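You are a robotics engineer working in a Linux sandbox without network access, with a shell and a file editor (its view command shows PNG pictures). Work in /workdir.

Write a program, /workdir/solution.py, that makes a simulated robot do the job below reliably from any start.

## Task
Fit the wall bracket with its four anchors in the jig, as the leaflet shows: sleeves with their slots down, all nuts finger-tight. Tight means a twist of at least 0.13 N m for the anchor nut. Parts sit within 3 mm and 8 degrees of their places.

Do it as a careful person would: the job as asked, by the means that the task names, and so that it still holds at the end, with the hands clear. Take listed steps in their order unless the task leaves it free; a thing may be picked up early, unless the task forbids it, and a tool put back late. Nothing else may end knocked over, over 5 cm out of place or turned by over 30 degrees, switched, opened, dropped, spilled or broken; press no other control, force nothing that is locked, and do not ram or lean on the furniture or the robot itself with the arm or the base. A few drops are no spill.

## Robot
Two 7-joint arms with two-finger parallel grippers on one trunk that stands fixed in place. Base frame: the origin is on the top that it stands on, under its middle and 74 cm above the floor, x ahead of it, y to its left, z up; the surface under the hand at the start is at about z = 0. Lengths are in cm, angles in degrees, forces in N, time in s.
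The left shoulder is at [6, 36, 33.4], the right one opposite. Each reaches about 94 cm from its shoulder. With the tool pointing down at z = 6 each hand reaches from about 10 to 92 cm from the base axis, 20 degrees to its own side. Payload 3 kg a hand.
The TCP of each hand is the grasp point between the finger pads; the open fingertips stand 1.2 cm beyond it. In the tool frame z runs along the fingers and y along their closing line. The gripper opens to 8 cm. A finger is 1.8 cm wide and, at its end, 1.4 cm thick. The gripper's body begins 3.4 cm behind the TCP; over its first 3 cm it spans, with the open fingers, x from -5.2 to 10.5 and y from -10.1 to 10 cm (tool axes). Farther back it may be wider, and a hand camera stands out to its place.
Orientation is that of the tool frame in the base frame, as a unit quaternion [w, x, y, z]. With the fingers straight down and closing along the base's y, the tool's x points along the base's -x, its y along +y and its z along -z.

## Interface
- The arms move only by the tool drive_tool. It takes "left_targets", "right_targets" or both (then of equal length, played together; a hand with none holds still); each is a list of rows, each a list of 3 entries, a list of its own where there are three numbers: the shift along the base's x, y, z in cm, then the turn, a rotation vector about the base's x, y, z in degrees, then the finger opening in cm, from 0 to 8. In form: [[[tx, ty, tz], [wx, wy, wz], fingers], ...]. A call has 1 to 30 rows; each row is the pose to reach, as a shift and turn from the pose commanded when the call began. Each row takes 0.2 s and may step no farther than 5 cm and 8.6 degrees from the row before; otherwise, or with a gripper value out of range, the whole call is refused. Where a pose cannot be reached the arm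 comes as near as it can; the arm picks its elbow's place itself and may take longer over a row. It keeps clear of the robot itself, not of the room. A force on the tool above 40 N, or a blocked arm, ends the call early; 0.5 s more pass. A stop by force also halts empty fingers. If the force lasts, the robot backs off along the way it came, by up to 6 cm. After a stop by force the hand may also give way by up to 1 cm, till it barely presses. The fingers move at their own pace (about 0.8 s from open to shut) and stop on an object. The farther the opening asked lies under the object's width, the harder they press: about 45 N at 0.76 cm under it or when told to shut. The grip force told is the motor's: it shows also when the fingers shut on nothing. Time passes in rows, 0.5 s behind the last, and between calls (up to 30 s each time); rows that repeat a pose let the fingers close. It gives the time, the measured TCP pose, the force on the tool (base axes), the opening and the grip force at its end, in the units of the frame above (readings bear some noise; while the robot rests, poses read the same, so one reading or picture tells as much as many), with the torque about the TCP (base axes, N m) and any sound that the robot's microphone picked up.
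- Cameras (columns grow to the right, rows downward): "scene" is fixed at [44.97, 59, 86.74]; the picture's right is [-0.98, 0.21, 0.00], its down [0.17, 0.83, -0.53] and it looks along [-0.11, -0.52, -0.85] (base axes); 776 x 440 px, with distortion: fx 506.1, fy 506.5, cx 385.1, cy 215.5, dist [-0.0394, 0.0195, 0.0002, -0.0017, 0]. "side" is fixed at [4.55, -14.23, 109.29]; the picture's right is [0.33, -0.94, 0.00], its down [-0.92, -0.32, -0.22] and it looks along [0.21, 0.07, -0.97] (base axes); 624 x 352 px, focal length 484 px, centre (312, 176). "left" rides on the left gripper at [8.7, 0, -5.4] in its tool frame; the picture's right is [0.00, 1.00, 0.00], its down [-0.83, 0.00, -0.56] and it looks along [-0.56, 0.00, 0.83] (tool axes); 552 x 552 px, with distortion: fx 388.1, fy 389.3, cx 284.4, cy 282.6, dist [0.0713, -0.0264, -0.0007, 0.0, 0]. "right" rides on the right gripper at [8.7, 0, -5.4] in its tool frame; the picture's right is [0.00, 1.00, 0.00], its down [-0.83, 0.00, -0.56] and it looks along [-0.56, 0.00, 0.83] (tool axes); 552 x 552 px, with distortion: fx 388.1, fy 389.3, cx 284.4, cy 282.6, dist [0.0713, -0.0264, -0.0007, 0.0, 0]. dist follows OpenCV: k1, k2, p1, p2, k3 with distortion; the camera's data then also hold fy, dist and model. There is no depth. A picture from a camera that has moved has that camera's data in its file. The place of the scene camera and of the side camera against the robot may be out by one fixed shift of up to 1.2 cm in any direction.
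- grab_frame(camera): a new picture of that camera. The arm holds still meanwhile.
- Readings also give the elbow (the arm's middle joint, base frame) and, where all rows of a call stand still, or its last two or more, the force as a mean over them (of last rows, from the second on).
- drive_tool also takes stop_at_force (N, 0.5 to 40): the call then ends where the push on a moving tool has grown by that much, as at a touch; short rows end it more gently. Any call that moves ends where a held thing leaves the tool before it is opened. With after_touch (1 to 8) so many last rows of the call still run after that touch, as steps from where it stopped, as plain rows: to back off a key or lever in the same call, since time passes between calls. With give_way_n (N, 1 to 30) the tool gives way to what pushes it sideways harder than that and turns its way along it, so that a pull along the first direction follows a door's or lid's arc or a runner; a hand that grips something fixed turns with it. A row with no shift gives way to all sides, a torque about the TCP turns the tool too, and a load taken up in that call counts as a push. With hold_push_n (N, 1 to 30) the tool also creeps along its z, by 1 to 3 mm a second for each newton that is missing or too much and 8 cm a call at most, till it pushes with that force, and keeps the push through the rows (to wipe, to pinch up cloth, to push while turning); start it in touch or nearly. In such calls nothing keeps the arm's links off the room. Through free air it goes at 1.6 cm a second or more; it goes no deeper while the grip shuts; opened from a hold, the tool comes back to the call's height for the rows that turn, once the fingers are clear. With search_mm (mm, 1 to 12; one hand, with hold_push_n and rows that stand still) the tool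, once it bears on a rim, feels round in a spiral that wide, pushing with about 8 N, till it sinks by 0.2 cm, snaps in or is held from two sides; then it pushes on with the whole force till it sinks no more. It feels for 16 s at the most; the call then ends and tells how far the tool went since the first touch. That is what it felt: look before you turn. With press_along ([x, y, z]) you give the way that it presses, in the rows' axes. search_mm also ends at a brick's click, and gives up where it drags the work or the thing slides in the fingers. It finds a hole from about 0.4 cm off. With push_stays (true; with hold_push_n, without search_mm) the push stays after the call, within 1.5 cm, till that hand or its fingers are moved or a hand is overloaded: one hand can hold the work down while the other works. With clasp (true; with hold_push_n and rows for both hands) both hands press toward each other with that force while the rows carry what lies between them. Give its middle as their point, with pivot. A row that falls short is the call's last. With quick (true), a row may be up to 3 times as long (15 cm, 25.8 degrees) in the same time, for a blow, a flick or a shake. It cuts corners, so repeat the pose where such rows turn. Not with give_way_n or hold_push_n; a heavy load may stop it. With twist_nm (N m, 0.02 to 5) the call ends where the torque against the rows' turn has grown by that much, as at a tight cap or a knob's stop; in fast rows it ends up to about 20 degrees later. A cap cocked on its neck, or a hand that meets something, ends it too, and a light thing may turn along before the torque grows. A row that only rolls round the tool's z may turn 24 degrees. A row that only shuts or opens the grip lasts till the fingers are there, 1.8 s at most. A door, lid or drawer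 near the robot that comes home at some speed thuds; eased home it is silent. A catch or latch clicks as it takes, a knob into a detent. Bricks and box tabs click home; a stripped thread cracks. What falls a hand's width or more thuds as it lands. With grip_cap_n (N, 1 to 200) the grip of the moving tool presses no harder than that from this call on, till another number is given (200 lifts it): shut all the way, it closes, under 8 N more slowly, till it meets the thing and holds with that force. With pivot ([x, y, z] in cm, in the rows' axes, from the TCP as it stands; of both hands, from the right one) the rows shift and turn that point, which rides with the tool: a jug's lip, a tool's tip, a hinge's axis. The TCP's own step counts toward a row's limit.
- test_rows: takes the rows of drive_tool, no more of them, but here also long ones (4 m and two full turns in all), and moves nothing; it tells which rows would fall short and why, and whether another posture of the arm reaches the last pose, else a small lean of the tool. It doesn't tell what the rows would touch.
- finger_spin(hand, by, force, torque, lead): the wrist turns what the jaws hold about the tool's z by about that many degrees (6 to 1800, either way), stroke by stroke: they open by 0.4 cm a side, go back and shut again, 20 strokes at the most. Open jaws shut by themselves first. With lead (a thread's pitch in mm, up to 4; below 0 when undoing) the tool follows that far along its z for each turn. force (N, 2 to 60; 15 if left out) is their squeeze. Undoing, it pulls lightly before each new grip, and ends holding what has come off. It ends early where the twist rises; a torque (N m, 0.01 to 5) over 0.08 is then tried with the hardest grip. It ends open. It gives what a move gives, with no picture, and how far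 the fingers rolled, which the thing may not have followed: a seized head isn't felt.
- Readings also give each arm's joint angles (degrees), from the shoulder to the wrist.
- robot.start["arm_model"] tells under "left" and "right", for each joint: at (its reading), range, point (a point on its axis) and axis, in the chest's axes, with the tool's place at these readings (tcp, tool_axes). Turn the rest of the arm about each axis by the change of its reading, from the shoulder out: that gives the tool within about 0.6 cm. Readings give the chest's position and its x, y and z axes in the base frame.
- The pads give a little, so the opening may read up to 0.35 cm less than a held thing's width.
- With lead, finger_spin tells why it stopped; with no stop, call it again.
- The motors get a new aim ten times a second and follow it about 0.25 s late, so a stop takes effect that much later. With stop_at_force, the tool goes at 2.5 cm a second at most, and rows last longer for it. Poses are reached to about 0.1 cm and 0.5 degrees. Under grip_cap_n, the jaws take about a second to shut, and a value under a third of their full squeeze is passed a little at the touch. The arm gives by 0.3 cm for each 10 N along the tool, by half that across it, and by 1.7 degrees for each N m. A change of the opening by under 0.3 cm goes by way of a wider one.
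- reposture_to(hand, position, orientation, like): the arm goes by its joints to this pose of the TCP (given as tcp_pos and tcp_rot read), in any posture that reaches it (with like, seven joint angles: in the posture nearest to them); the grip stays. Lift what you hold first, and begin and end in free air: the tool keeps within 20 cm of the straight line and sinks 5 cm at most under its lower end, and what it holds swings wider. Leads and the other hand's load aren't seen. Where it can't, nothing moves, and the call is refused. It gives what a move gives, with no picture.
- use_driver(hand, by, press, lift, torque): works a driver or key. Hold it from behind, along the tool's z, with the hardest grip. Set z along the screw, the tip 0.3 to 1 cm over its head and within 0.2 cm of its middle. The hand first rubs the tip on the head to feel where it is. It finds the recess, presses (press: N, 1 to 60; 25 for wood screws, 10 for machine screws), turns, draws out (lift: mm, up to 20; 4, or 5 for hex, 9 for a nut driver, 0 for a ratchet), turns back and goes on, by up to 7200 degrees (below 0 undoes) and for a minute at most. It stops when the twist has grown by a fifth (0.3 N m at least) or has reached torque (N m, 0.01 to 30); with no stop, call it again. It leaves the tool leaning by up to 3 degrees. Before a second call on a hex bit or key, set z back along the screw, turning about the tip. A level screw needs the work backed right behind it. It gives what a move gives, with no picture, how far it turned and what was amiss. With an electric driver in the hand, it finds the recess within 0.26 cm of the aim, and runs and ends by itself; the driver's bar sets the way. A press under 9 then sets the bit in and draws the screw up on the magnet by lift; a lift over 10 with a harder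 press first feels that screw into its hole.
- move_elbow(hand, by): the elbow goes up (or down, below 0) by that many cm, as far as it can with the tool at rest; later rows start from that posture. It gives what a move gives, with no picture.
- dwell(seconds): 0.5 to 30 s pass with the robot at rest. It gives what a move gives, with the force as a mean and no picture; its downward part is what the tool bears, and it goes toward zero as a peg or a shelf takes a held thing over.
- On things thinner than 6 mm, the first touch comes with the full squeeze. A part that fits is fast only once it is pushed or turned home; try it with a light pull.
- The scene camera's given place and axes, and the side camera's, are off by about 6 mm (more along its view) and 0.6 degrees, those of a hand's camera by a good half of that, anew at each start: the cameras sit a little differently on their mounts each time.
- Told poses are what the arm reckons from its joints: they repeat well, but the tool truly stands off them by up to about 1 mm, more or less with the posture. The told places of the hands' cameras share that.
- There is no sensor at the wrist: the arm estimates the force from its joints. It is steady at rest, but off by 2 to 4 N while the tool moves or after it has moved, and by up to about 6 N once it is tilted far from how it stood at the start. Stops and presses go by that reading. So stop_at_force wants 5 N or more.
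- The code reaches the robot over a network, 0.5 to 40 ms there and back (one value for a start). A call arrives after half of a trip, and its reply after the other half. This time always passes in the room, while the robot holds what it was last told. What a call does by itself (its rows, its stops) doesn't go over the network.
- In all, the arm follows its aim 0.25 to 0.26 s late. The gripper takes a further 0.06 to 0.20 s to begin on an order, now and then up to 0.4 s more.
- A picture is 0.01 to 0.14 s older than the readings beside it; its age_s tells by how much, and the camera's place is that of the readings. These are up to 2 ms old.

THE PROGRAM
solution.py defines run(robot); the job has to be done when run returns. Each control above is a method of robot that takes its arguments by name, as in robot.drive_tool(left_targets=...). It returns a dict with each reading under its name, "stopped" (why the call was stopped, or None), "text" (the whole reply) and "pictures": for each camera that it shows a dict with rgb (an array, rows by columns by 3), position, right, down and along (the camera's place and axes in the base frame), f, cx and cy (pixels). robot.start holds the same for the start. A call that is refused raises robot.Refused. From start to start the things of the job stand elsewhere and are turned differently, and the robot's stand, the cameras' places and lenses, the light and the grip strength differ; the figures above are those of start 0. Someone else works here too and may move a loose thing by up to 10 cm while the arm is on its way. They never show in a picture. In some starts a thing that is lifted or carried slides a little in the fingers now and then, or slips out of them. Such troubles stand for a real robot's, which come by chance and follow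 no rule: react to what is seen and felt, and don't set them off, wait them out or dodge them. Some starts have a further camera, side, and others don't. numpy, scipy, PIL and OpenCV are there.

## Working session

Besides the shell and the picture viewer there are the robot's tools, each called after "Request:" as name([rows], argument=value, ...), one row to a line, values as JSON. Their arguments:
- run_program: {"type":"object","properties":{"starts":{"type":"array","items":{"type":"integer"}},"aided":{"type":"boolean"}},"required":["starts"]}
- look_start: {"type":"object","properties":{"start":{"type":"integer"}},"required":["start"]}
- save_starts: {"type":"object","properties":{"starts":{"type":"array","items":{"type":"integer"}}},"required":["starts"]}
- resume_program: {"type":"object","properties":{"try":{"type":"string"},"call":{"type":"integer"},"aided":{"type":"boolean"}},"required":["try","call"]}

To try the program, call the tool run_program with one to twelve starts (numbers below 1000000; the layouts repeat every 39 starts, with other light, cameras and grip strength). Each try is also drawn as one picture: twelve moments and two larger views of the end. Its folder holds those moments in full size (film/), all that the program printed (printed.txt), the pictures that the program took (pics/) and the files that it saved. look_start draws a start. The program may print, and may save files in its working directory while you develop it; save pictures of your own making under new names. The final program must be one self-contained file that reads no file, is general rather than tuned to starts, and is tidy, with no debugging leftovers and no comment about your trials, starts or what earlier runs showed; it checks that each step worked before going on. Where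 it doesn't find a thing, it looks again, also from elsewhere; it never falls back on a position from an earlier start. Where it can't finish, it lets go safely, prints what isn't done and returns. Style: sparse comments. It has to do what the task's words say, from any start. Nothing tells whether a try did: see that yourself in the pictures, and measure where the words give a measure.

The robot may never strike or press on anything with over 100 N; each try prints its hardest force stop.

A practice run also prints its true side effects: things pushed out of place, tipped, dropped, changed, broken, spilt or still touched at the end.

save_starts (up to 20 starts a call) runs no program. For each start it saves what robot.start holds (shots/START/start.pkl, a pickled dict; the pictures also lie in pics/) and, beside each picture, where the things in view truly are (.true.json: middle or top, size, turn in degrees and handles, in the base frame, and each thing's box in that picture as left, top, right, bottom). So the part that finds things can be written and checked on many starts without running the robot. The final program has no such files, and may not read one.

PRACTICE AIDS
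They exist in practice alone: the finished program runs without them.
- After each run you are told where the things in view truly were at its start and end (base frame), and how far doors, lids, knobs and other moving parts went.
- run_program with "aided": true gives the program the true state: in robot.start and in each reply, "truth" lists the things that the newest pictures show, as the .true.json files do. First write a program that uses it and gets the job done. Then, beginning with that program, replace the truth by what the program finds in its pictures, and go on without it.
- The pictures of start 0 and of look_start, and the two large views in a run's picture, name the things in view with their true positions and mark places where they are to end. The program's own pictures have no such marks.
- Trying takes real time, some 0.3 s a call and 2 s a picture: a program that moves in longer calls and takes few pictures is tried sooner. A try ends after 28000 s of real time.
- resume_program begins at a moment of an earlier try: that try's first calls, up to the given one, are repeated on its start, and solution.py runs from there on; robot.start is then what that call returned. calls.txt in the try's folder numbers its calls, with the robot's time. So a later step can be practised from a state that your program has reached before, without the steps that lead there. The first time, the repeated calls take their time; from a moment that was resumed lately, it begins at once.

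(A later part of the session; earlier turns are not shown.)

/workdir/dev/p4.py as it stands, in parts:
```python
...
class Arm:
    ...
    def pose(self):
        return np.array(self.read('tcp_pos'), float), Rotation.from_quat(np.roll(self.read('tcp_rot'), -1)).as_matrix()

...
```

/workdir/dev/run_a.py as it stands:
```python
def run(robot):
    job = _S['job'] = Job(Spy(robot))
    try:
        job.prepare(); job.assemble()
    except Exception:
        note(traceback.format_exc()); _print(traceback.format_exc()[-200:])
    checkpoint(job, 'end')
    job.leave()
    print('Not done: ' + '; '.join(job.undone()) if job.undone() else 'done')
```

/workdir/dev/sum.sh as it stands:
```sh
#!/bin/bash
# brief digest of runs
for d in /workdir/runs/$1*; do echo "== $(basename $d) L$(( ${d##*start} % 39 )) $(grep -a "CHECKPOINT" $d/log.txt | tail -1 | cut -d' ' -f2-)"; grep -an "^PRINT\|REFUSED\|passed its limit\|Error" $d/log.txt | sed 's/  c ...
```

```bash
cd /workdir/dev; cat > lg.sh <<'E'
#!/bin/bash
# lg.sh run from to [all]
sed -n "$2,$3p" /workdir/runs/$1/log.txt | if [ -z "$4" ]; then grep -av "^  call\|^  test\|^cpu"; else grep -av "^  test\|^cpu\|grab_frame"; fi | sed "s/'head pan[^]]*\]',\?//; s/'stops so far[^']*',\?//; s/  */ /g; s/\[ /[/g; s/ \[\]$//; s/ call //; s/drive_tool/dr/; s/reposture_to/rp/; s/; the commanded pose.*//; s/the force on the tool changed by as much as was asked/touch/; s/ \(#[0-9]*\) [0-9]*s/ \1/" | cut -c1-${W:-200}
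E
chmod +x lg.sh; ./sum.sh 018 | grep -av "no hand can get at a nut on\|out of reach\|washer was not found" | tr '\n' '|' | sed 's/|==/\n==/g'; echo; n=$(grep -an "^PRINT" ../runs/018_start220/log.txt | head -1 | cut -d: -f1); W=260 ./lg.sh 018_start220 $((n-17)) $((n+6)) all
```

```text
== 018_start218 L23 135 end call 1096 clock 1747.5|108:  REFUSED reposture_to it found no way there; nothing moved|147:  REFUSED reposture_to it found no way there; nothing moved|149:  REFUSED reposture_to it found no way there; nothing moved|273:  REFUSED reposture_to it found no way there; nothing moved|275:  REFUSED reposture_to it found no way there; nothing moved|281:  REFUSED reposture_to it found no way there; nothing moved|283:  REFUSED reposture_to it found no way there; nothing moved|1040:  REFUSED reposture_to it found no way there; nothing moved|1042:  REFUSED reposture_to it found no way there; nothing moved|1055:  REFUSED reposture_to it found no way there; nothing moved|1057:  REFUSED reposture_to it found no way there; nothing moved|1070:  REFUSED reposture_to it found no way there; nothing moved|1072:  REFUSED reposture_to it found no way there; nothing moved|1085:  REFUSED reposture_to it found no way there; nothing moved|1087:  REFUSED reposture_to it found no way there; nothing moved|1100:  REFUSED reposture_to it found no way there; nothing moved|1102:  REFUSED reposture_to it found no way there; nothing moved|1115:  REFUSED reposture_to it found no way there; nothing moved|1117:  REFUSED reposture_to it found no way there; nothing moved|1130:  REFUSED reposture_to it found no way there; nothing moved|1132:  REFUSED reposture_to it found no way there; nothing moved|1145:  REFUSED reposture_to it found no way there; nothing moved|1147:  REFUSED reposture_to it found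 no way there; nothing moved|1160:  REFUSED reposture_to it found no way there; nothing moved|1162:  REFUSED reposture_to it found no way there; nothing moved|1175:  REFUSED reposture_to it found no way there; nothing moved|1177:  REFUSED reposture_to it found no way there; nothing moved|1190:  REFUSED reposture_to it found no way there; nothing moved|1192:  REFUSED reposture_to it found no way there; nothing moved|1205:  REFUSED reposture_to it found no way there; nothing moved|1207:  REFUSED reposture_to it found no way there; nothing moved|1220:  REFUSED reposture_to it found no way there; nothing moved|1222:  REFUSED reposture_to it found no way there; nothing moved|1235:  REFUSED reposture_to it found no way there; nothing moved|1237:  REFUSED reposture_to it found no way there; nothing moved|1250:  REFUSED reposture_to it found no way there; nothing moved|1252:  REFUSED reposture_to it found no way there; nothing moved|1265:  REFUSED reposture_to it found no way there; nothing moved|1267:  REFUSED reposture_to it found no way there; nothing moved|1280:  REFUSED reposture_to it found no way there; nothing moved|1282:  REFUSED reposture_to it found no way there; nothing moved|1295:  REFUSED reposture_to it found no way there; nothing moved|1297:  REFUSED reposture_to it found no way there; nothing moved|1310:  REFUSED reposture_to it found no way there; nothing moved|1312:  REFUSED reposture_to it found no way there; nothing moved|1325:  REFUSED reposture_to it found no way there; nothing moved|1327:  REFUSED reposture_to it found no way there; nothing moved|1339:  REFUSED reposture_to it found no way there; nothing moved|1341:  REFUSED reposture_to it found no way there; nothing moved|1354:  REFUSED reposture_to it found no way there; nothing moved|1356:  REFUSED reposture_to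 it found no way there; nothing moved|1369:  REFUSED reposture_to it found no way there; nothing moved|1371:  REFUSED reposture_to it found no way there; nothing moved|1383:  REFUSED reposture_to it found no way there; nothing moved|1385:  REFUSED reposture_to it found no way there; nothing moved|1398:  REFUSED reposture_to it found no way there; nothing moved|1400:  REFUSED reposture_to it found no way there; nothing moved|1413:  REFUSED reposture_to it found no way there; nothing moved|1415:  REFUSED reposture_to it found no way there; nothing moved|1428:  REFUSED reposture_to it found no way there; nothing moved|1430:  REFUSED reposture_to it found no way there; nothing moved|1443:  REFUSED reposture_to it found no way there; nothing moved|1445:  REFUSED reposture_to it found no way there; nothing moved|1457:  REFUSED reposture_to it found no way there; nothing moved|1459:  REFUSED reposture_to it found no way there; nothing moved|1472:  REFUSED reposture_to it found no way there; nothing moved|1474:  REFUSED reposture_to it found no way there; nothing moved|1487:  REFUSED reposture_to it found no way there; nothing moved|1489:  REFUSED reposture_to it found no way there; nothing moved|1501:  REFUSED reposture_to it found no way there; nothing moved|1503:  REFUSED reposture_to it found no way there; nothing moved|1516:  REFUSED reposture_to it found no way there; nothing moved|1518:  REFUSED reposture_to it found no way there; nothing moved|1531:  REFUSED reposture_to it found no way there; nothing moved|1533:  REFUSED reposture_to it found no way there; nothing moved|1546:  REFUSED reposture_to it found no way there; nothing moved|1548:  REFUSED reposture_to it found no way there; nothing moved|1561:  REFUSED reposture_to it found no way there; nothing moved|1563:  REFUSED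 reposture_to it found no way there; nothing moved|1576:  REFUSED reposture_to it found no way there; nothing moved|1578:  REFUSED reposture_to it found no way there; nothing moved|1591:  REFUSED reposture_to it found no way there; nothing moved|1593:  REFUSED reposture_to it found no way there; nothing moved|1606:  REFUSED reposture_to it found no way there; nothing moved|1608:  REFUSED reposture_to it found no way there; nothing moved|1621:  REFUSED reposture_to it found no way there; nothing moved|1623:  REFUSED reposture_to it found no way there; nothing moved|1636:  REFUSED reposture_to it found no way there; nothing moved|1638:  REFUSED reposture_to it found no way there; nothing moved|1651:  REFUSED reposture_to it found no way there; nothing moved|1653:  REFUSED reposture_to it found no way there; nothing moved|1666:  REFUSED reposture_to it found no way there; nothing moved|1668:  REFUSED reposture_to it found no way there; nothing moved|1681:  REFUSED reposture_to it found no way there; nothing moved|1683:  REFUSED reposture_to it found no way there; nothing moved|1696:  REFUSED reposture_to it found no way there; nothing moved|1698:  REFUSED reposture_to it found no way there; nothing moved|1710:  REFUSED reposture_to it found no way there; nothing moved|1712:  REFUSED reposture_to it found no way there; nothing moved|1725:  REFUSED reposture_to it found no way there; nothing moved|1727:  REFUSED reposture_to it found no way there; nothing moved|1740:  REFUSED reposture_to it found no way there; nothing moved|1742:  REFUSED reposture_to it found no way there; nothing moved|1755:  REFUSED reposture_to it found no way there; nothing moved|1757:  REFUSED reposture_to it found no way there; nothing moved|1770:  REFUSED reposture_to it found no way there; nothing moved|1772: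  REFUSED reposture_to it found no way there; nothing moved|1789: Not done: 1 x nut not fitted; 4 x nut not tightened
== 018_start219 L24 46 end call 792 clock 1227.8|133:  REFUSED reposture_to it found no way there; nothing moved|135:  REFUSED reposture_to it found no way there; nothing moved|213:  REFUSED reposture_to it found no way there; nothing moved|215:  REFUSED reposture_to it found no way there; nothing moved|465:  REFUSED reposture_to it found no way there; nothing moved|1233: done
== 018_start220 L25 7 end call 206 clock 328.4|138:  REFUSED reposture_to it found no way there; nothing moved|140:  REFUSED reposture_to it found no way there; nothing moved|195:  REFUSED reposture_to it found no way there; nothing moved|197:  REFUSED reposture_to it found no way there; nothing moved|203:  REFUSED reposture_to it found no way there; nothing moved|205:  REFUSED reposture_to it found no way there; nothing moved|358: Not done: 2 x bolt not fitted; 4 x sleeve not fitted; 1 x bracket not fitted; 4 x washer not fitted; 4 x nut not fitted; 4 x nut not ti
== 018_start221 L26 54 end call 1160 clock 1695.9|200:  REFUSED reposture_to it found no way there; nothing moved|202:  REFUSED reposture_to it found no way there; nothing moved|394: a sleeve did not go into its place|607: a sleeve cannot be brought to its place as it is held|692:  REFUSED reposture_to it found no way there; nothing moved|1786: done
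== 018_start222 L27 46 end call 768 clock 1141.1|1211: done
== 018_start223 L28 48 end call 1137 clock 1577.8|89: a nut is no longer where it was|130:  REFUSED reposture_to it found no way there; nothing moved|132:  REFUSED reposture_to it found no way there; nothing moved|170:  REFUSED reposture_to it found no way there; nothing moved|172:  REFUSED reposture_to it found no way there; nothing moved|178:  REFUSED reposture_to it found no way there; nothing moved|180:  REFUSED reposture_to it found no way there; nothing moved|186:  REFUSED reposture_to it found no way there; nothing moved|210: a bolt slipped out of the fingers|356: a bolt is no longer where it was|407:  REFUSED reposture_to it found no way there; nothing moved|409:  REFUSED reposture_to it found no way there; nothing moved|415:  REFUSED reposture_to it found no way there; nothing moved|567: a bolt did not go into its place|1061: a washer slipped out of the fingers|1296: a nut did not go into its place|1704: Not done: 1 x washer not fitted; 4 x nut not fitted; 4 x nut not tightened
== 018_start224 L29 55 end call 1140 clock 1674.8|109:  REFUSED reposture_to it found no way there; nothing moved|111:  REFUSED reposture_to it found no way there; nothing moved|118:  REFUSED reposture_to it found no way there; nothing moved|124:  REFUSED reposture_to it found no way there; nothing moved|126:  REFUSED reposture_to it found no way there; nothing moved|166:  REFUSED reposture_to it found no way there; nothing moved|168:  REFUSED reposture_to it found no way there; nothing moved|359: a bolt slipped out of the fingers|447: a bolt is no longer where it was|598: a sleeve cannot be brought to its place as it is held|1101: a washer did not go into its place|1761:  REFUSED reposture_to it found no way there; nothing moved|1762: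 While clearing the hands: an arm could not be turned out of the way|1763: done
== 018_start225 L30 56 end call 1233 clock 1824.3|91: a sleeve slipped out of the fingers|551: a sleeve did not go into its place|694:  REFUSED reposture_to it found no way there; nothing moved|696:  REFUSED reposture_to it found no way there; nothing moved|748:  REFUSED reposture_to it found no way there; nothing moved|750:  REFUSED reposture_to it found no way there; nothing moved|756:  REFUSED reposture_to it found no way there; nothing moved|758:  REFUSED reposture_to it found no way there; nothing moved|764:  REFUSED reposture_to it found no way there; nothing moved|1031: a nut keeps shifting in the fingers|1289: a nut does not come down|1858: done
== 018_start226 L31 48 end call 1063 clock 1519.0|210:  REFUSED reposture_to it found no way there; nothing moved|212:  REFUSED reposture_to it found no way there; nothing moved|249:  REFUSED reposture_to it found no way there; nothing moved|251:  REFUSED reposture_to it found no way there; nothing moved|381: a sleeve did not go into its place|783: a washer did not go into its place|954: a washer slipped out of the fingers|1025: a washer slipped out of the fingers|1645: done
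== 018_start251 L17 57 end call 1175 clock 1700.0|121: a bolt slipped out of the fingers|200:  REFUSED reposture_to it found no way there; nothing moved|202:  REFUSED reposture_to it found no way there; nothing moved|209:  REFUSED reposture_to it found no way there; nothing moved|253:  REFUSED reposture_to it found no way there; nothing moved|255:  REFUSED reposture_to it found no way there; nothing moved|261:  REFUSED reposture_to it found no way there; nothing moved|263:  REFUSED reposture_to it found no way there; nothing moved|269:  REFUSED reposture_to it found no way there; nothing moved|275:  REFUSED reposture_to it found no way there; nothing moved|793: a nut slipped out of the fingers|975: a nut slipped out of the fingers|1212: a nut is no longer on its bolt|1285: a nut slipped out of the fingers|1356: a nut slipped out of the fingers|1453: a nut slipped out of the fingers|1774: done
== 018_start252 L18 48 end call 858 clock 1286.6|206:  REFUSED reposture_to it found no way there; nothing moved|251:  REFUSED reposture_to it found no way there; nothing moved|253:  REFUSED reposture_to it found no way there; nothing moved|377:  REFUSED reposture_to it found no way there; nothing moved|378: an arm could not be turned out of the way|1345: done
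== 018_start256 L22 49 end call 948 clock 1453.3|119:  REFUSED reposture_to it found no way there; nothing moved|121:  REFUSED reposture_to it found no way there; nothing moved|160:  REFUSED reposture_to it found no way there; nothing moved|162:  REFUSED reposture_to it found no way there; nothing moved|193: a bolt cannot be brought to its place as it is held|1049: a nut slipped out of the fingers|1481: done|
 REFUSED rp it found no way there; nothing moved
right rp 250.7 [30.74 -11.21 42.01] 2.5 0.1 [0.0, 0.4, 0.1] [43.8 -38.3 0.9 141.4 0.8 76.8 2.3] #153 
 REFUSED rp it found no way there; nothing moved
right dr 256.2 [28.64 45.63 21.47] 2.5 0.1 [0.1, -0.8, 0.3] [57.7 60. 32.3 54.8 -35.3 52.8 16.2] #155 
 TRUTH bolt [28.6, 45.7, 5.9] y-90 t0
 seen <bolt [28.68 45.68 5.82] y-0 t0 s0.57> [0.01 -0.09 -0. ]
right dr 257.6 [28.69 45.65 13. ] 2.5 0.0 [0.1, 0.4, 1.8] [56.7 67.7 33.6 54.7 -40.7 46.5 17.9] #158 
 TRUTH bolt [28.6, 45.7, 5.9] y-90 t0
 seen <bolt [28.68 45.69 5.81] y0 t0 s0.57> [0. -0.08 -0.01]
right dr 258.5 [28.67 45.57 12.23] 2.5 0.1 [-0.3, -0.6, 1.3] [56.7 68.1 33.3 54.9 -40.8 45.9 18.1] #160 
right dr 260.9 [28.58 45.66 9.74] 2.5 0.1 [-0.1, -1.0, 0.1] [57.8 70.8 32.2 53.1 -41. 44.5 18.6] #161 
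right dr 261.8 [28.58 45.66 9.74] 1.1 38.1 [-0.5, -1.3, 0.5] [57.8 70.8 32.1 53.1 -41. 44.5 18.6] #162 
right dr 263.6 [28.65 45.51 21.46] 1.1 38.2 [0.0, -0.1, -1.7] [56.2 60.3 34.6 55.5 -37.2 52.7 16.9] #163 
right dr 264.4 [28.73 45.57 23.18] 1.1 38.1 [0.4, -1.1, -0.4] [56.4 59.5 34.9 54.4 -36.5 54.6 16.3] #164 ['right hand out of reach, approached as far as the arm can: row 1 (row 1: the arm would meet the other arm; short by 1.8 cm and 0.0 degrees)']
PRINT Trying again: a pose was out of reach
right dr 265.3 [28.73 45.59 23.27] 1.1 38.1 [0.0, -0.7, -0.8] [56.4 59.4 34.9 54.4 -36.5 54.6 16.2] #165 
 TRUTH bolt [28.7, 45.7, 19.4] y-91 t0
 in fingers bolt [-0.06 -0.03 0.02 0.03 -0.64 -29.41] 0.54 grid [0. -0.06 0. 0. -1.5 -30. ] 0.49
set aside bolt [26.11 -5.18 8.61] pitch -19
right dr 269.2 [28.73 45.59 23.27] 1.1 38.0 [-0.3, -1.1, -1.0] [56.4 59.4 34.9 54.4 -36.5 54.6 16.2] #167 ['right hand out of reach, approached as far as the arm can: row 1 (row 1: the arm would meet the other arm; short by 1.8 cm and 0.0 degrees)']
```

```bash
cd /workdir/dev; ls; wc -l p?.py tail.py run_a.py; cat mk.sh; cat lg.sh; cat sum.sh
```

```text
addsites.py
base0.py
cal009.pkl
e1.py
e2.py
e3.py
e4.py
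e5.py
e6.py
e7.py
e8.py
ko.pkl
ko.py
ko2.py
lay.py
lg.sh
lib.py
m1.py
m1.txt
m2.txt
mk.sh
mkr.sh
mksites.py
mm.sh
mock.py
mont.py
p1.py
p2.py
p3.py
p4.py
p5.py
p6.py
p7.py
run_a.py
run_p.py
run_r.py
run_x.py
sheet.py
sites.pkl
sum.sh
t.py
t_col.py
t_inf.py
t_roll.py
t_slot.py
t_sv.py
tail.py
truth.py
ts.py
v.png
v0.py
v4.py
w4.py
why.py
    99 p1.py
   435 p2.py
   293 p3.py
   302 p4.py
   336 p5.py
   572 p6.py
    11 p7.py
    50 tail.py
     9 run_a.py
  2107 total
#!/bin/sh
cd /workdir/dev; cat p1.py p2.py p3.py p4.py p5.py p6.py tail.py ${1:-run_a.py} > ../solution.py; python3 -c "import ast;ast.parse(open('/workdir/solution.py').read())"; python3 -m pyflakes ../solution.py 2>/dev/null | head
#!/bin/bash
# lg.sh run from to [all]
sed -n "$2,$3p" /workdir/runs/$1/log.txt | if [ -z "$4" ]; then grep -av "^  call\|^  test\|^cpu"; else grep -av "^  test\|^cpu\|grab_frame"; fi | sed "s/'head pan[^]]*\]',\?//; s/'stops so far[^']*',\?//; s/  */ /g; s/\[ /[/g; s/ \[\]$//; s/ call //; s/drive_tool/dr/; s/reposture_to/rp/; s/; the commanded pose.*//; s/the force on the tool changed by as much as was asked/touch/; s/ \(#[0-9]*\) [0-9]*s/ \1/" | cut -c1-${W:-200}
#!/bin/bash
# brief digest of runs
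for d in /workdir/runs/$1*; do echo "== $(basename $d) L$(( ${d##*start} % 39 )) $(grep -a "CHECKPOINT" $d/log.txt | tail -1 | cut -d' ' -f2-)"; grep -an "^PRINT\|REFUSED\|passed its limit\|Error" $d/log.txt | sed 's/  call \([a-z]*\) [a-z_]* \([0-9.]*\) \(\[[^]]*\]\).*passed its limit at \([0-9]*\).*/ FORCE \4 \1 t=\2 \3/; s/PRINT//; s/Trying again: //' | cut -c1-140; done
```

```bash
cd /workdir/dev; cat p1.py p4.py
```

```text
"""Fits the wall bracket with its four anchors in the jig. Lengths in cm, angles in degrees."""
import itertools
from collections import namedtuple

import cv2
import numpy as np
from scipy.ndimage import map_coordinates, maximum_filter
from scipy.spatial import cKDTree
from scipy.spatial.transform import Rotation

HANDS = ('left', 'right')
EX, EY, UP = np.eye(3)


class Trouble(Exception):
    """A step did not work out."""


class Unreached(Trouble):
    """The arm fell short of a pose."""


def turn(axis, angle):
    return cv2.Rodrigues(np.radians(np.multiply(axis, angle, dtype=float)))[0]


def rz(angle):
    return turn(UP, angle)


def rotvec(R):
    return Rotation.from_matrix(R).as_rotvec(degrees=True)


def tool(yaw, pitch=0.0):
    """Fingers down; a positive pitch leans them toward the camera's side."""
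    return rz(yaw) @ turn(EY, pitch) @ np.diag([-1.0, 1.0, -1.0])


def wrap(angle, period=360.0):
    return (angle + period / 2) % period - period / 2


def heading(v):
    return np.degrees(np.arctan2(v[..., 1], v[..., 0]))


def norm(v):
    return np.linalg.norm(v, axis=-1)


def unit(v):
    return v / np.maximum(norm(v), 1e-9)[..., None]


def at_height(p, z):
    return np.array([p[0], p[1], z], float)


class Kinematics:
    """One arm's forward and inverse kinematics, for many postures at once."""

    def __init__(self, model, origin, axes):
        self.at = np.array(model['at'], float)
        self.low, self.high = np.array(model['range'], float).T
        self.points = np.array(model['point']) @ axes + origin
        self.axes = unit(np.array(model['axis']) @ axes)
        self.tcp = np.array(model['tcp']) @ axes + origin
        self.rot = Rotation.from_matrix((np.array(model['tool_axes']) @ axes).T).as_matrix()
        self.skew = np.array([np.cross(np.eye(3), a) for a in self.axes])
        self.base = self.points[0]

    def forward(self, q):
        """Tool position and rotation, and each joint's point and axis."""
        d = np.radians(np.atleast_2d(q) - self.at)
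        R, t = np.tile(np.eye(3), (len(d), 1, 1)), np.zeros((len(d), 3))
        points, axes = [], []
        for j, K in enumerate(self.skew):
            points.append(R @ self.points[j] + t)
            axes.append(R @ self.axes[j])
            R = R @ (np.eye(3) + np.sin(d[:, j, None, None]) * K + (1 - np.cos(d[:, j, None, None])) * (K @ K))
            t = points[-1] - R @ self.points[j]
        return R @ self.tcp + t, R @ self.rot, np.stack(points, 1), np.stack(axes, 1)

    def solve(self, p, R, seed, rounds=14, margin=3.0):
        """Postures near the seeds that reach the poses, and whether they do."""
        q = np.array(np.broadcast_to(seed, (len(p), 7)), float)
        low, high = self.low + margin, self.high - margin
        free = np.ones(q.shape)
        for k in range(rounds + 1):
            pos, rot, points, axes = self.forward(q)
            miss = np.c_[(p - pos) / 25, np.radians(rotvec(R @ rot.transpose(0, 2, 1)))]
            if k == rounds or norm(miss).max() < 2e-4:
                return q, norm(miss) < 4e-3
            J = np.concatenate([np.cross(axes, pos[:, None] - points) / 25, axes], 2) * free[..., None]
            step = np.degrees(J @ np.linalg.solve(J.transpose(0, 2, 1) @ J + 1e-3 * np.eye(6), miss[..., None]))[..., 0]
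            q += step * np.minimum(1, 35 / np.abs(step).max(1, keepdims=True).clip(1e-9))
            free = np.where((q < low) | (q > high), 0.05, 1.0)
            q = q.clip(low, high)


def box_points(half, heights, middle=(0, 0), spacing=0.5):
    x, y = (c + np.linspace(-h, h, int(2 * h / spacing) + 2) for c, h in zip(middle, half))
    return np.array(list(itertools.product(x, y, heights)))


def pipe_points(radius, heights, middle=(0, 0), n=12):
    return np.vstack([radius * around(n) + at_height(middle, z) for z in heights])


def placed(points, place):
    return points @ rz(place[3]).T + at_height(place, 0)


SOLIDS = {
    'bolt': np.vstack([pipe_points(1.08, (0, 0.8)), pipe_points(0.6, np.linspace(1.4, 9.4, 13), n=8)]),
    'sleeve': pipe_points(0.8, np.linspace(0, 6, 10)),
    'bracket': np.vstack([box_points(PLATE_HALF, [0, PLATE_TOP])]
                         + [box_points((np.sqrt(2.3 ** 2 - max(z - 2.3, 0) ** 2) + 0.01, 0.22), [z], (0, y))
                            for y in (-1.43, 1.43) for z in (1.2, 2.3, 3.0, 3.6, 4.1, 4.45, 4.59)]),
    'washer': pipe_points(1.3, (0, 0.25), n=16),
    'nut': pipe_points(1.05, (0, 0.5, 1))}
JIG_POINTS = np.vstack([box_points(JIG_HALF, [DECK])] + [box_points((1.2, 1.2), [0.4], (0, y)) for y in (-10.1, 10.1)]
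                       + [pipe_points(0.45, [0.7], (0, y)) for y in (-10.1, 10.1)]
                       + [pipe_points(r, [SOCKET_TOP], c, 20) for c in CORNERS for r in (1.3, SOCKET_RADIUS)])
MAST_POINTS = np.vstack([pipe_points(5.5, (1, 3, 5, 7), n=24), box_points((9.8, 2.7), (8, 11.3), (-1.5, 0), 1.0)]
                        + [pipe_points(2.3, [z], (2.9 - 0.23 * z, 0), 8) for z in range(12, 80, 2)])


def solid(part):
    return SOLIDS[part.kind] @ part.rot.T + part.pos


def board_points(name, place):
    half, top = BOARDS[name]
    extra = {'rack': [box_points(half, [top / 2], spacing=1.0)], 'pegs': [pipe_points(0.5, [2.8], p) for p in STATIONS],
             'washers': [box_points((0.55, 10), [RAIL], (2.5, 0))]}
    return placed(np.vstack([box_points(half, [top])] + extra[name]), place)


def leaflet_points(place):
    points = box_points(LEAFLET_HALF, [0], spacing=1.2)
    points[:, 2] = np.minimum((points[:, 0] + LEAFLET_HALF[0]) * np.tan(np.radians(LEAFLET_SLOPE)), 25.5)
    sides = points[np.abs(points[:, 1]) > LEAFLET_HALF[1] - 0.1]
    return placed(np.vstack([points] + [sides * [1, 1, k] for k in np.arange(0, 1, 0.1)]), place)


def hand_boxes(gap):
    """The hand's half on its +y side: low corner, high corner and the margin to keep. The fingers come first."""
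    g = gap / 2
    return [((-0.9, g, -0.6), (0.9, g + 1.4, 1.2), 0.12), ((-1.0, g + 0.1, -2.0), (1.0, g + 2.05, -0.6), 0.15),
            ((-1.05, g + 0.3, -3.4), (1.05, g + 2.7, -2.0), 0.2), ((-3.2, 0, -10.5), (3.2, 10.1, -3.4), 0.4),
            ((-5.2, 0, -8.3), (-3.0, 1.8, -4.5), 0.35), ((3.0, 0, -9.0), (7.0, 1.0, -4.6), 0.4),
            ((6.9, 0, -7.2), (10.5, 1.5, -3.6), 0.4), ((-4.8, 0, -21.0), (4.8, 4.8, -10.5), 0.8),
            ((-4.0, 0, -16.0), (4.0, 8.8, -11.0), 0.8)]


def hand_corners(gap, first=0):
    corners = np.array([c for low, high, _ in hand_boxes(gap)[first:] for c in itertools.product(*zip(low, high))])
    return np.vstack([corners, corners * [1, -1, 1]])


def lowest(R, gap, held=None):
    """How far the hand and its load reach below the TCP."""
    points = hand_corners(gap) if held is None else np.vstack([hand_corners(gap), solid(held)])
    return -(R[..., 2, :] @ points.T).min(-1)


def hand_room(cloud, p, R, gap, most=2.0):
    """The room between the hand and the cloud or the table at each pose, beyond the margins."""
    room = np.minimum((p[:, 2:] + R[:, 2] @ hand_corners(gap, 3).T).min(1) - 0.35, most)
    floor = (p[:, 2] - lowest(R, gap)).min() - most
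    cloud = cloud[(cloud[:, 2] > floor) & ((cloud > p.min(0) - 24) & (cloud < p.max(0) + 24)).all(1)].astype(np.float32)
    for k in np.nonzero(room > 0)[0]:
        local = (cloud - p[k].astype(np.float32)) @ R[k].astype(np.float32)
        local[:, 1] = np.abs(local[:, 1])
        local = local[(local[:, 2] < 1.2 + most) & (np.abs(local[:, :2]) < 10.5 + most).all(1)]
        for low, high, margin in hand_boxes(gap) if len(local) else ():
            outside = np.maximum(np.maximum(np.float32(low) - local, local - np.float32(high)), 0)
            room[k] = min(room[k], np.sqrt(np.einsum('ij,ij->i', outside, outside).min()) - margin)
            if room[k] < 0:
                break
    return room


# Points in the hand, and how far the robot keeps each from the axis of an arm's base.
GUARDS = np.array([[0, y, -2.44, 12.83] for y in (-6.1, -3, 0, 3, 6.1)] + [[0, y, -4.3, 14.17] for y in (-2, 2)]
                  + [[0, 0, z, 17.25] for z in (-12, -16)] + [[9.3, 0, -5.4, 9.76]])
TRUNK = np.array([0.6, 0, 5.1])
FULL_GRIP = 200


def steps(start, end, slow):
    """Points on a way down, close together around the heights where a touch is likely."""
    heights = [start[2]]
    while heights[-1] > end[2]:
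        room = min(abs(heights[-1] - z + 0.1) for z in slow)
        heights.append(max(heights[-1] - np.clip(room - 0.45, 0.14, 0.45), end[2]))
    return [end + (start - end) * (z - end[2]) / (start[2] - end[2]) for z in heights[1:]] or [end]


class Arm:
    """One arm: what it can reach, and how it is moved."""

    def __init__(self, robot, hand, readings):
        self.robot, self.hand, self.readings = robot, hand, readings
        self.side = 1 if hand == 'left' else -1
        self.kin = Kinematics(readings['arm_model'][hand], np.array(readings['chest position']), np.array(readings['chest axes']))
        self.base = self.kin.base + [0.44, 0, 0]
        self.opening = min(8.0, self.read('finger_gap'))
        self.mount, self.other, self.jig, self.held, self.width = Mount(), None, None, None, 0.0
        self.parked, self.cap = False, FULL_GRIP

    def read(self, name):
        return self.readings[f'{self.hand}_{name}']

    def pose(self):
        return np.array(self.read('tcp_pos'), float), Rotation.from_quat(np.roll(self.read('tcp_rot'), -1)).as_matrix()

    def joints(self):
        return np.array(self.read('joint angles'), float)

    def seeds(self, p, R):
        bearing, q = heading(p - self.kin.base), np.tile([0.0, 0, 0, 130, 0, 55, 0], (len(p), 1))
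        middle = (self.kin.low[6] + self.kin.high[6]) / 2
        q[:, 0] = bearing * self.kin.axes[0, 2]
        q[:, 6] = middle + wrap(self.roll_sense() * (heading(R[:, :, 1]) - 90 - bearing) - middle)
        return q

    def is_at(self, p, R):
        here, turned = self.pose()
        return norm(here - p) < 0.8 and norm(rotvec(R @ turned.T)) < 4

    def nominal(self):
        """The posture for the tool's pose that has the elbow up."""
        p, R = (value[None] for value in self.pose())
        seed = self.seeds(p, R)
        seed[0, 6] = self.joints()[6] + wrap(seed[0, 6] - self.joints()[6])
        q, solved = self.kin.solve(p, R, seed, 24)
        return q[0] if solved[0] and abs(q[0, 2]) < 70 else self.joints()

    def roll_sense(self):
        """How the last joint's reading follows the yaw of a hand that points down."""
        return -np.sign(self.kin.axes[6] @ self.kin.rot[:, 2])

    def roll_left(self, q, way):
        """How far the last joint can still turn the hand's yaw up (way 1) or down (way -1)."""
        return self.kin.high[6] - q[..., 6] if way * self.roll_sense() > 0 else q[..., 6] - self.kin.low[6]

    def links(self, q):
        """Points along the arm from the shoulder to the hand."""
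        tcp, rot, points, _ = self.kin.forward(q)
        chain = [points[:, 1], points[:, 3], points[:, 4], tcp - 21 * rot[:, :, 2], tcp - 7 * rot[:, :, 2]]
        return np.stack([a + (b - a) * k / n for a, b, n in zip(chain, chain[1:], (4, 7, 2, 3)) for k in range(1, n + 1)], 1)

    def body_room(self, p, R):
        """The room between the hand and the robot's bases and trunk."""
        points = p[:, None] + GUARDS[:, :3] @ R.transpose(0, 2, 1)
        waist, above = 0.176 * np.clip(points[..., 2] - 10.7, 0, 10), np.clip(points[..., 2] - 42, 0, 99)
        rooms = [norm(points[..., :2] - arm.base[:2]) + above + waist * ((arm is self) | (GUARDS[:, 2] < -10)) for arm in (self, self.other)]
        rooms.append(norm(np.maximum(points - TRUNK, [-99, -99, 0])) + 4.4)
        return (np.min(rooms, 0) - GUARDS[:, 3]).min(1) - 0.3

    def link_room(self, q, cloud):
        """The room around the arm's links, with the other arm parked."""
        links, tall = self.links(q), cloud[cloud[:, 2] > 5]
        room = np.minimum(cKDTree(tall).query(links[:, :-3])[0].min(1), links[:, :-3, 2].min(1)) - 7.5
        return np.minimum(room, cKDTree(self.other.links(self.other.tucked())[0]).query(links)[0].min(1) - 14)

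    def rest(self):
        """A folded posture over the arm's own end of the table."""
        bearing = 50 * self.side
        p, R = at_height(self.kin.base + 35 * rz(bearing) @ EX, 42)[None], tool(bearing)[None]
        return self.kin.solve(p, R, self.seeds(p, R))[0][0]

    def tucked(self):
        """The posture in which the arm is turned to the back, out of the other's way."""
        return np.array([150 * self.side * self.kin.axes[0, 2], -12, 0, 128, 0, 64, 0])

    def hub(self, q, most=45):
        """A posture high over the open table, on the side that q is turned to."""
        bearing = heading(self.kin.forward(q)[0][0] - self.kin.base)
        return np.r_[np.clip(bearing, -most, most) * self.kin.axes[0, 2], self.rest()[1:6], q[6]]

    def rate(self, p, R, gap, cloud, seed=None):
        """Postures for tool poses, and a cost that is infinite where they can't be taken."""
        q, cost = np.zeros((len(p), 7)), np.full(len(p), np.inf)
        body = self.body_room(p, R)
        k = np.nonzero((body > 0) & (norm(p - self.kin.base) < 100))[0]
        if len(k):
            q[k], solved = self.kin.solve(p[k], R[k], self.seeds(p[k], R[k]) if seed is None else seed, 24)
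            rolls = np.minimum(self.roll_left(q[k], 1), self.roll_left(q[k], -1))
            k = k[solved & (np.abs(q[k, 2]) < np.interp(q[k, 3], (160, 170), (60, 20))) & (np.abs(q[k, 4]) < 115) & (q[k, 3] > 22) & (rolls > 12)]
        if len(k):
            room = np.minimum(hand_room(cloud, p[k], R[k], gap), self.link_room(q[k], cloud))
            slack = np.minimum(q[k] - self.kin.low, self.kin.high - q[k]).min(1)
            strain = np.clip(1 - slack / 15, 0, 1) + np.clip(1 - body[k] / 1.5, 0, 1) + np.clip(1.3 - q[k, 3] / 60, 0, 1)
            strain += np.clip(np.abs(q[k, 2]) / 20 - 1, 0, 2)
            cost[k] = np.where(room > 0, 2 * np.clip(1 - room / 1.2, 0, 1) ** 2 + strain, np.inf)
        return q, cost

    def call(self, name, **arguments):
        reply = getattr(self.robot, name)(**arguments)
        self.readings.update({key: value for key, value in reply.items() if key.startswith(HANDS)})
        note('  call', self.hand, name, reply.get('clock'), self.pose()[0], self.read('finger_gap'), self.read('grasp_force'), self.read('ft_force'), self.joints(), remarks(reply))
        if self.held is not None and self.read('finger_gap') < self.width - 0.45:
            kind, self.held = self.held.kind, None
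            raise Trouble(f'a {kind} slipped out of the fingers')
        return reply

    def drive(self, rows, **options):
        rows = [[[float(v) for v in shift], [float(v) for v in turned], float(self.opening)] for shift, turned in rows]
        return self.call('drive_tool', **{self.hand + '_targets': rows}, **options)

    def rows(self, poses, step):
        """Rows from where the tool is, each with the number of the pose that it leads to."""
        here, turned = self.pose()
        p0, R0, out = here, turned, []
        for index, (p, R) in enumerate(poses):
            w = rotvec(R @ R0.T)
            n = max(1, int(np.ceil(max(norm(p - p0) / step, norm(w) / 8.0))))
            out += [((p0 + (p - p0) * k / n - here, rotvec(turn(w, k / n) @ R0 @ turned.T)), index + (k == n)) for k in range(1, n + 1)]
            p0, R0 = p, R
        return out

    def follow(self, poses, step=4.5, rest=0, **options):
        """Drives through the poses; tells whether it got to the end without a stop."""
        for _ in range(8):
            rows = self.rows(poses, step)
            batch = [row for row, _ in rows[:21]]
            reply = self.drive(batch + batch[-1:] * rest * (len(rows) <= 21), **options)
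            if reply['stopped'] and not options:
                raise Trouble('the arm met something')
            if reply['stopped']:
                return False
            if len(rows) <= 21:
                break
            poses = poses[rows[20][1]:]
        if not self.is_at(*poses[-1]):
            raise Unreached('a pose was out of reach')
        return True

    def move(self, p, R=None, **how):
        return self.follow([(np.array(p, float), self.pose()[1] if R is None else R)], **how)

    def settle(self, p, R, point=np.zeros(3)):
        """Brings a point of the tool closely to where it is at the pose p, R."""
        self.move(p, R, rest=1)
        for _ in range(3):
            here, turned = self.pose()
            miss = p + R @ point - here - turned @ point
            if norm(miss[:2]) < 0.035 and norm(rotvec(R @ turned.T)) < 0.6:
                break
            self.move(p, R, rest=1) if norm(rotvec(R @ turned.T)) > 0.6 else self.move(here + miss, rest=1)

    def descend(self, z, step=0.15, force=7.0):
        """Goes straight down to the height z unless it touches something first."""
        p, R = self.pose()
        return p[2] <= z or self.move(at_height(p, z), R, step=step, stop_at_force=force)

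    def roll(self, angle, axis, shift=np.zeros(3), step=24.0):
        """Turns the tool about an upright axis while it shifts; tells whether it got to the end without a stop."""
        lever = self.pose()[0] - axis
        shares = np.linspace(0, 1, max(1, int(np.ceil(abs(angle) / step))) + 1)[1:]
        rows = [(rz(angle * k) @ lever - lever + shift * k, angle * k * UP) for k in shares]
        return not self.drive(rows + rows[-1:], quick=True)['stopped']

    def fingers(self, opening, **options):
        self.opening = float(np.clip(opening, 0, 8))
        self.drive([(np.zeros(3), np.zeros(3))], **options)
        return self.read('finger_gap')

    def shut(self, force=FULL_GRIP):
        options, self.cap = {} if force == self.cap else {'grip_cap_n': force}, force
        return self.fingers(0, **options)

    def let_go(self, opening):
        self.held = None
        self.fingers(opening)

    def can_follow(self, poses):
        p0, R0 = self.pose()
        rows = [[list(map(float, p - p0)), list(map(float, rotvec(R @ R0.T))), self.opening] for p, R in poses]
        text = self.robot.test_rows(**{self.hand + '_targets': rows})['text']
        note('  test', text)
        return 'fall short' not in text

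    def reposture(self, q, p=None, R=None):
        """Goes by the joints; tells whether the robot found a way."""
        if p is None:
            p, R = (value[0] for value in self.kin.forward(q)[:2])
        try:
            reply = self.call('reposture_to', hand=self.hand, position=list(map(float, p)), like=list(map(float, q)),
                              orientation=list(map(float, np.roll(Rotation.from_matrix(R).as_quat(), 1))))
        except self.robot.Refused:
            return False
        return not reply['stopped']

    def look(self):
        picture = self.call('grab_frame', camera=self.hand)['pictures'][self.hand]
        return View(picture, self.pose()[0], self.read('finger_gap'), self.mount)
```

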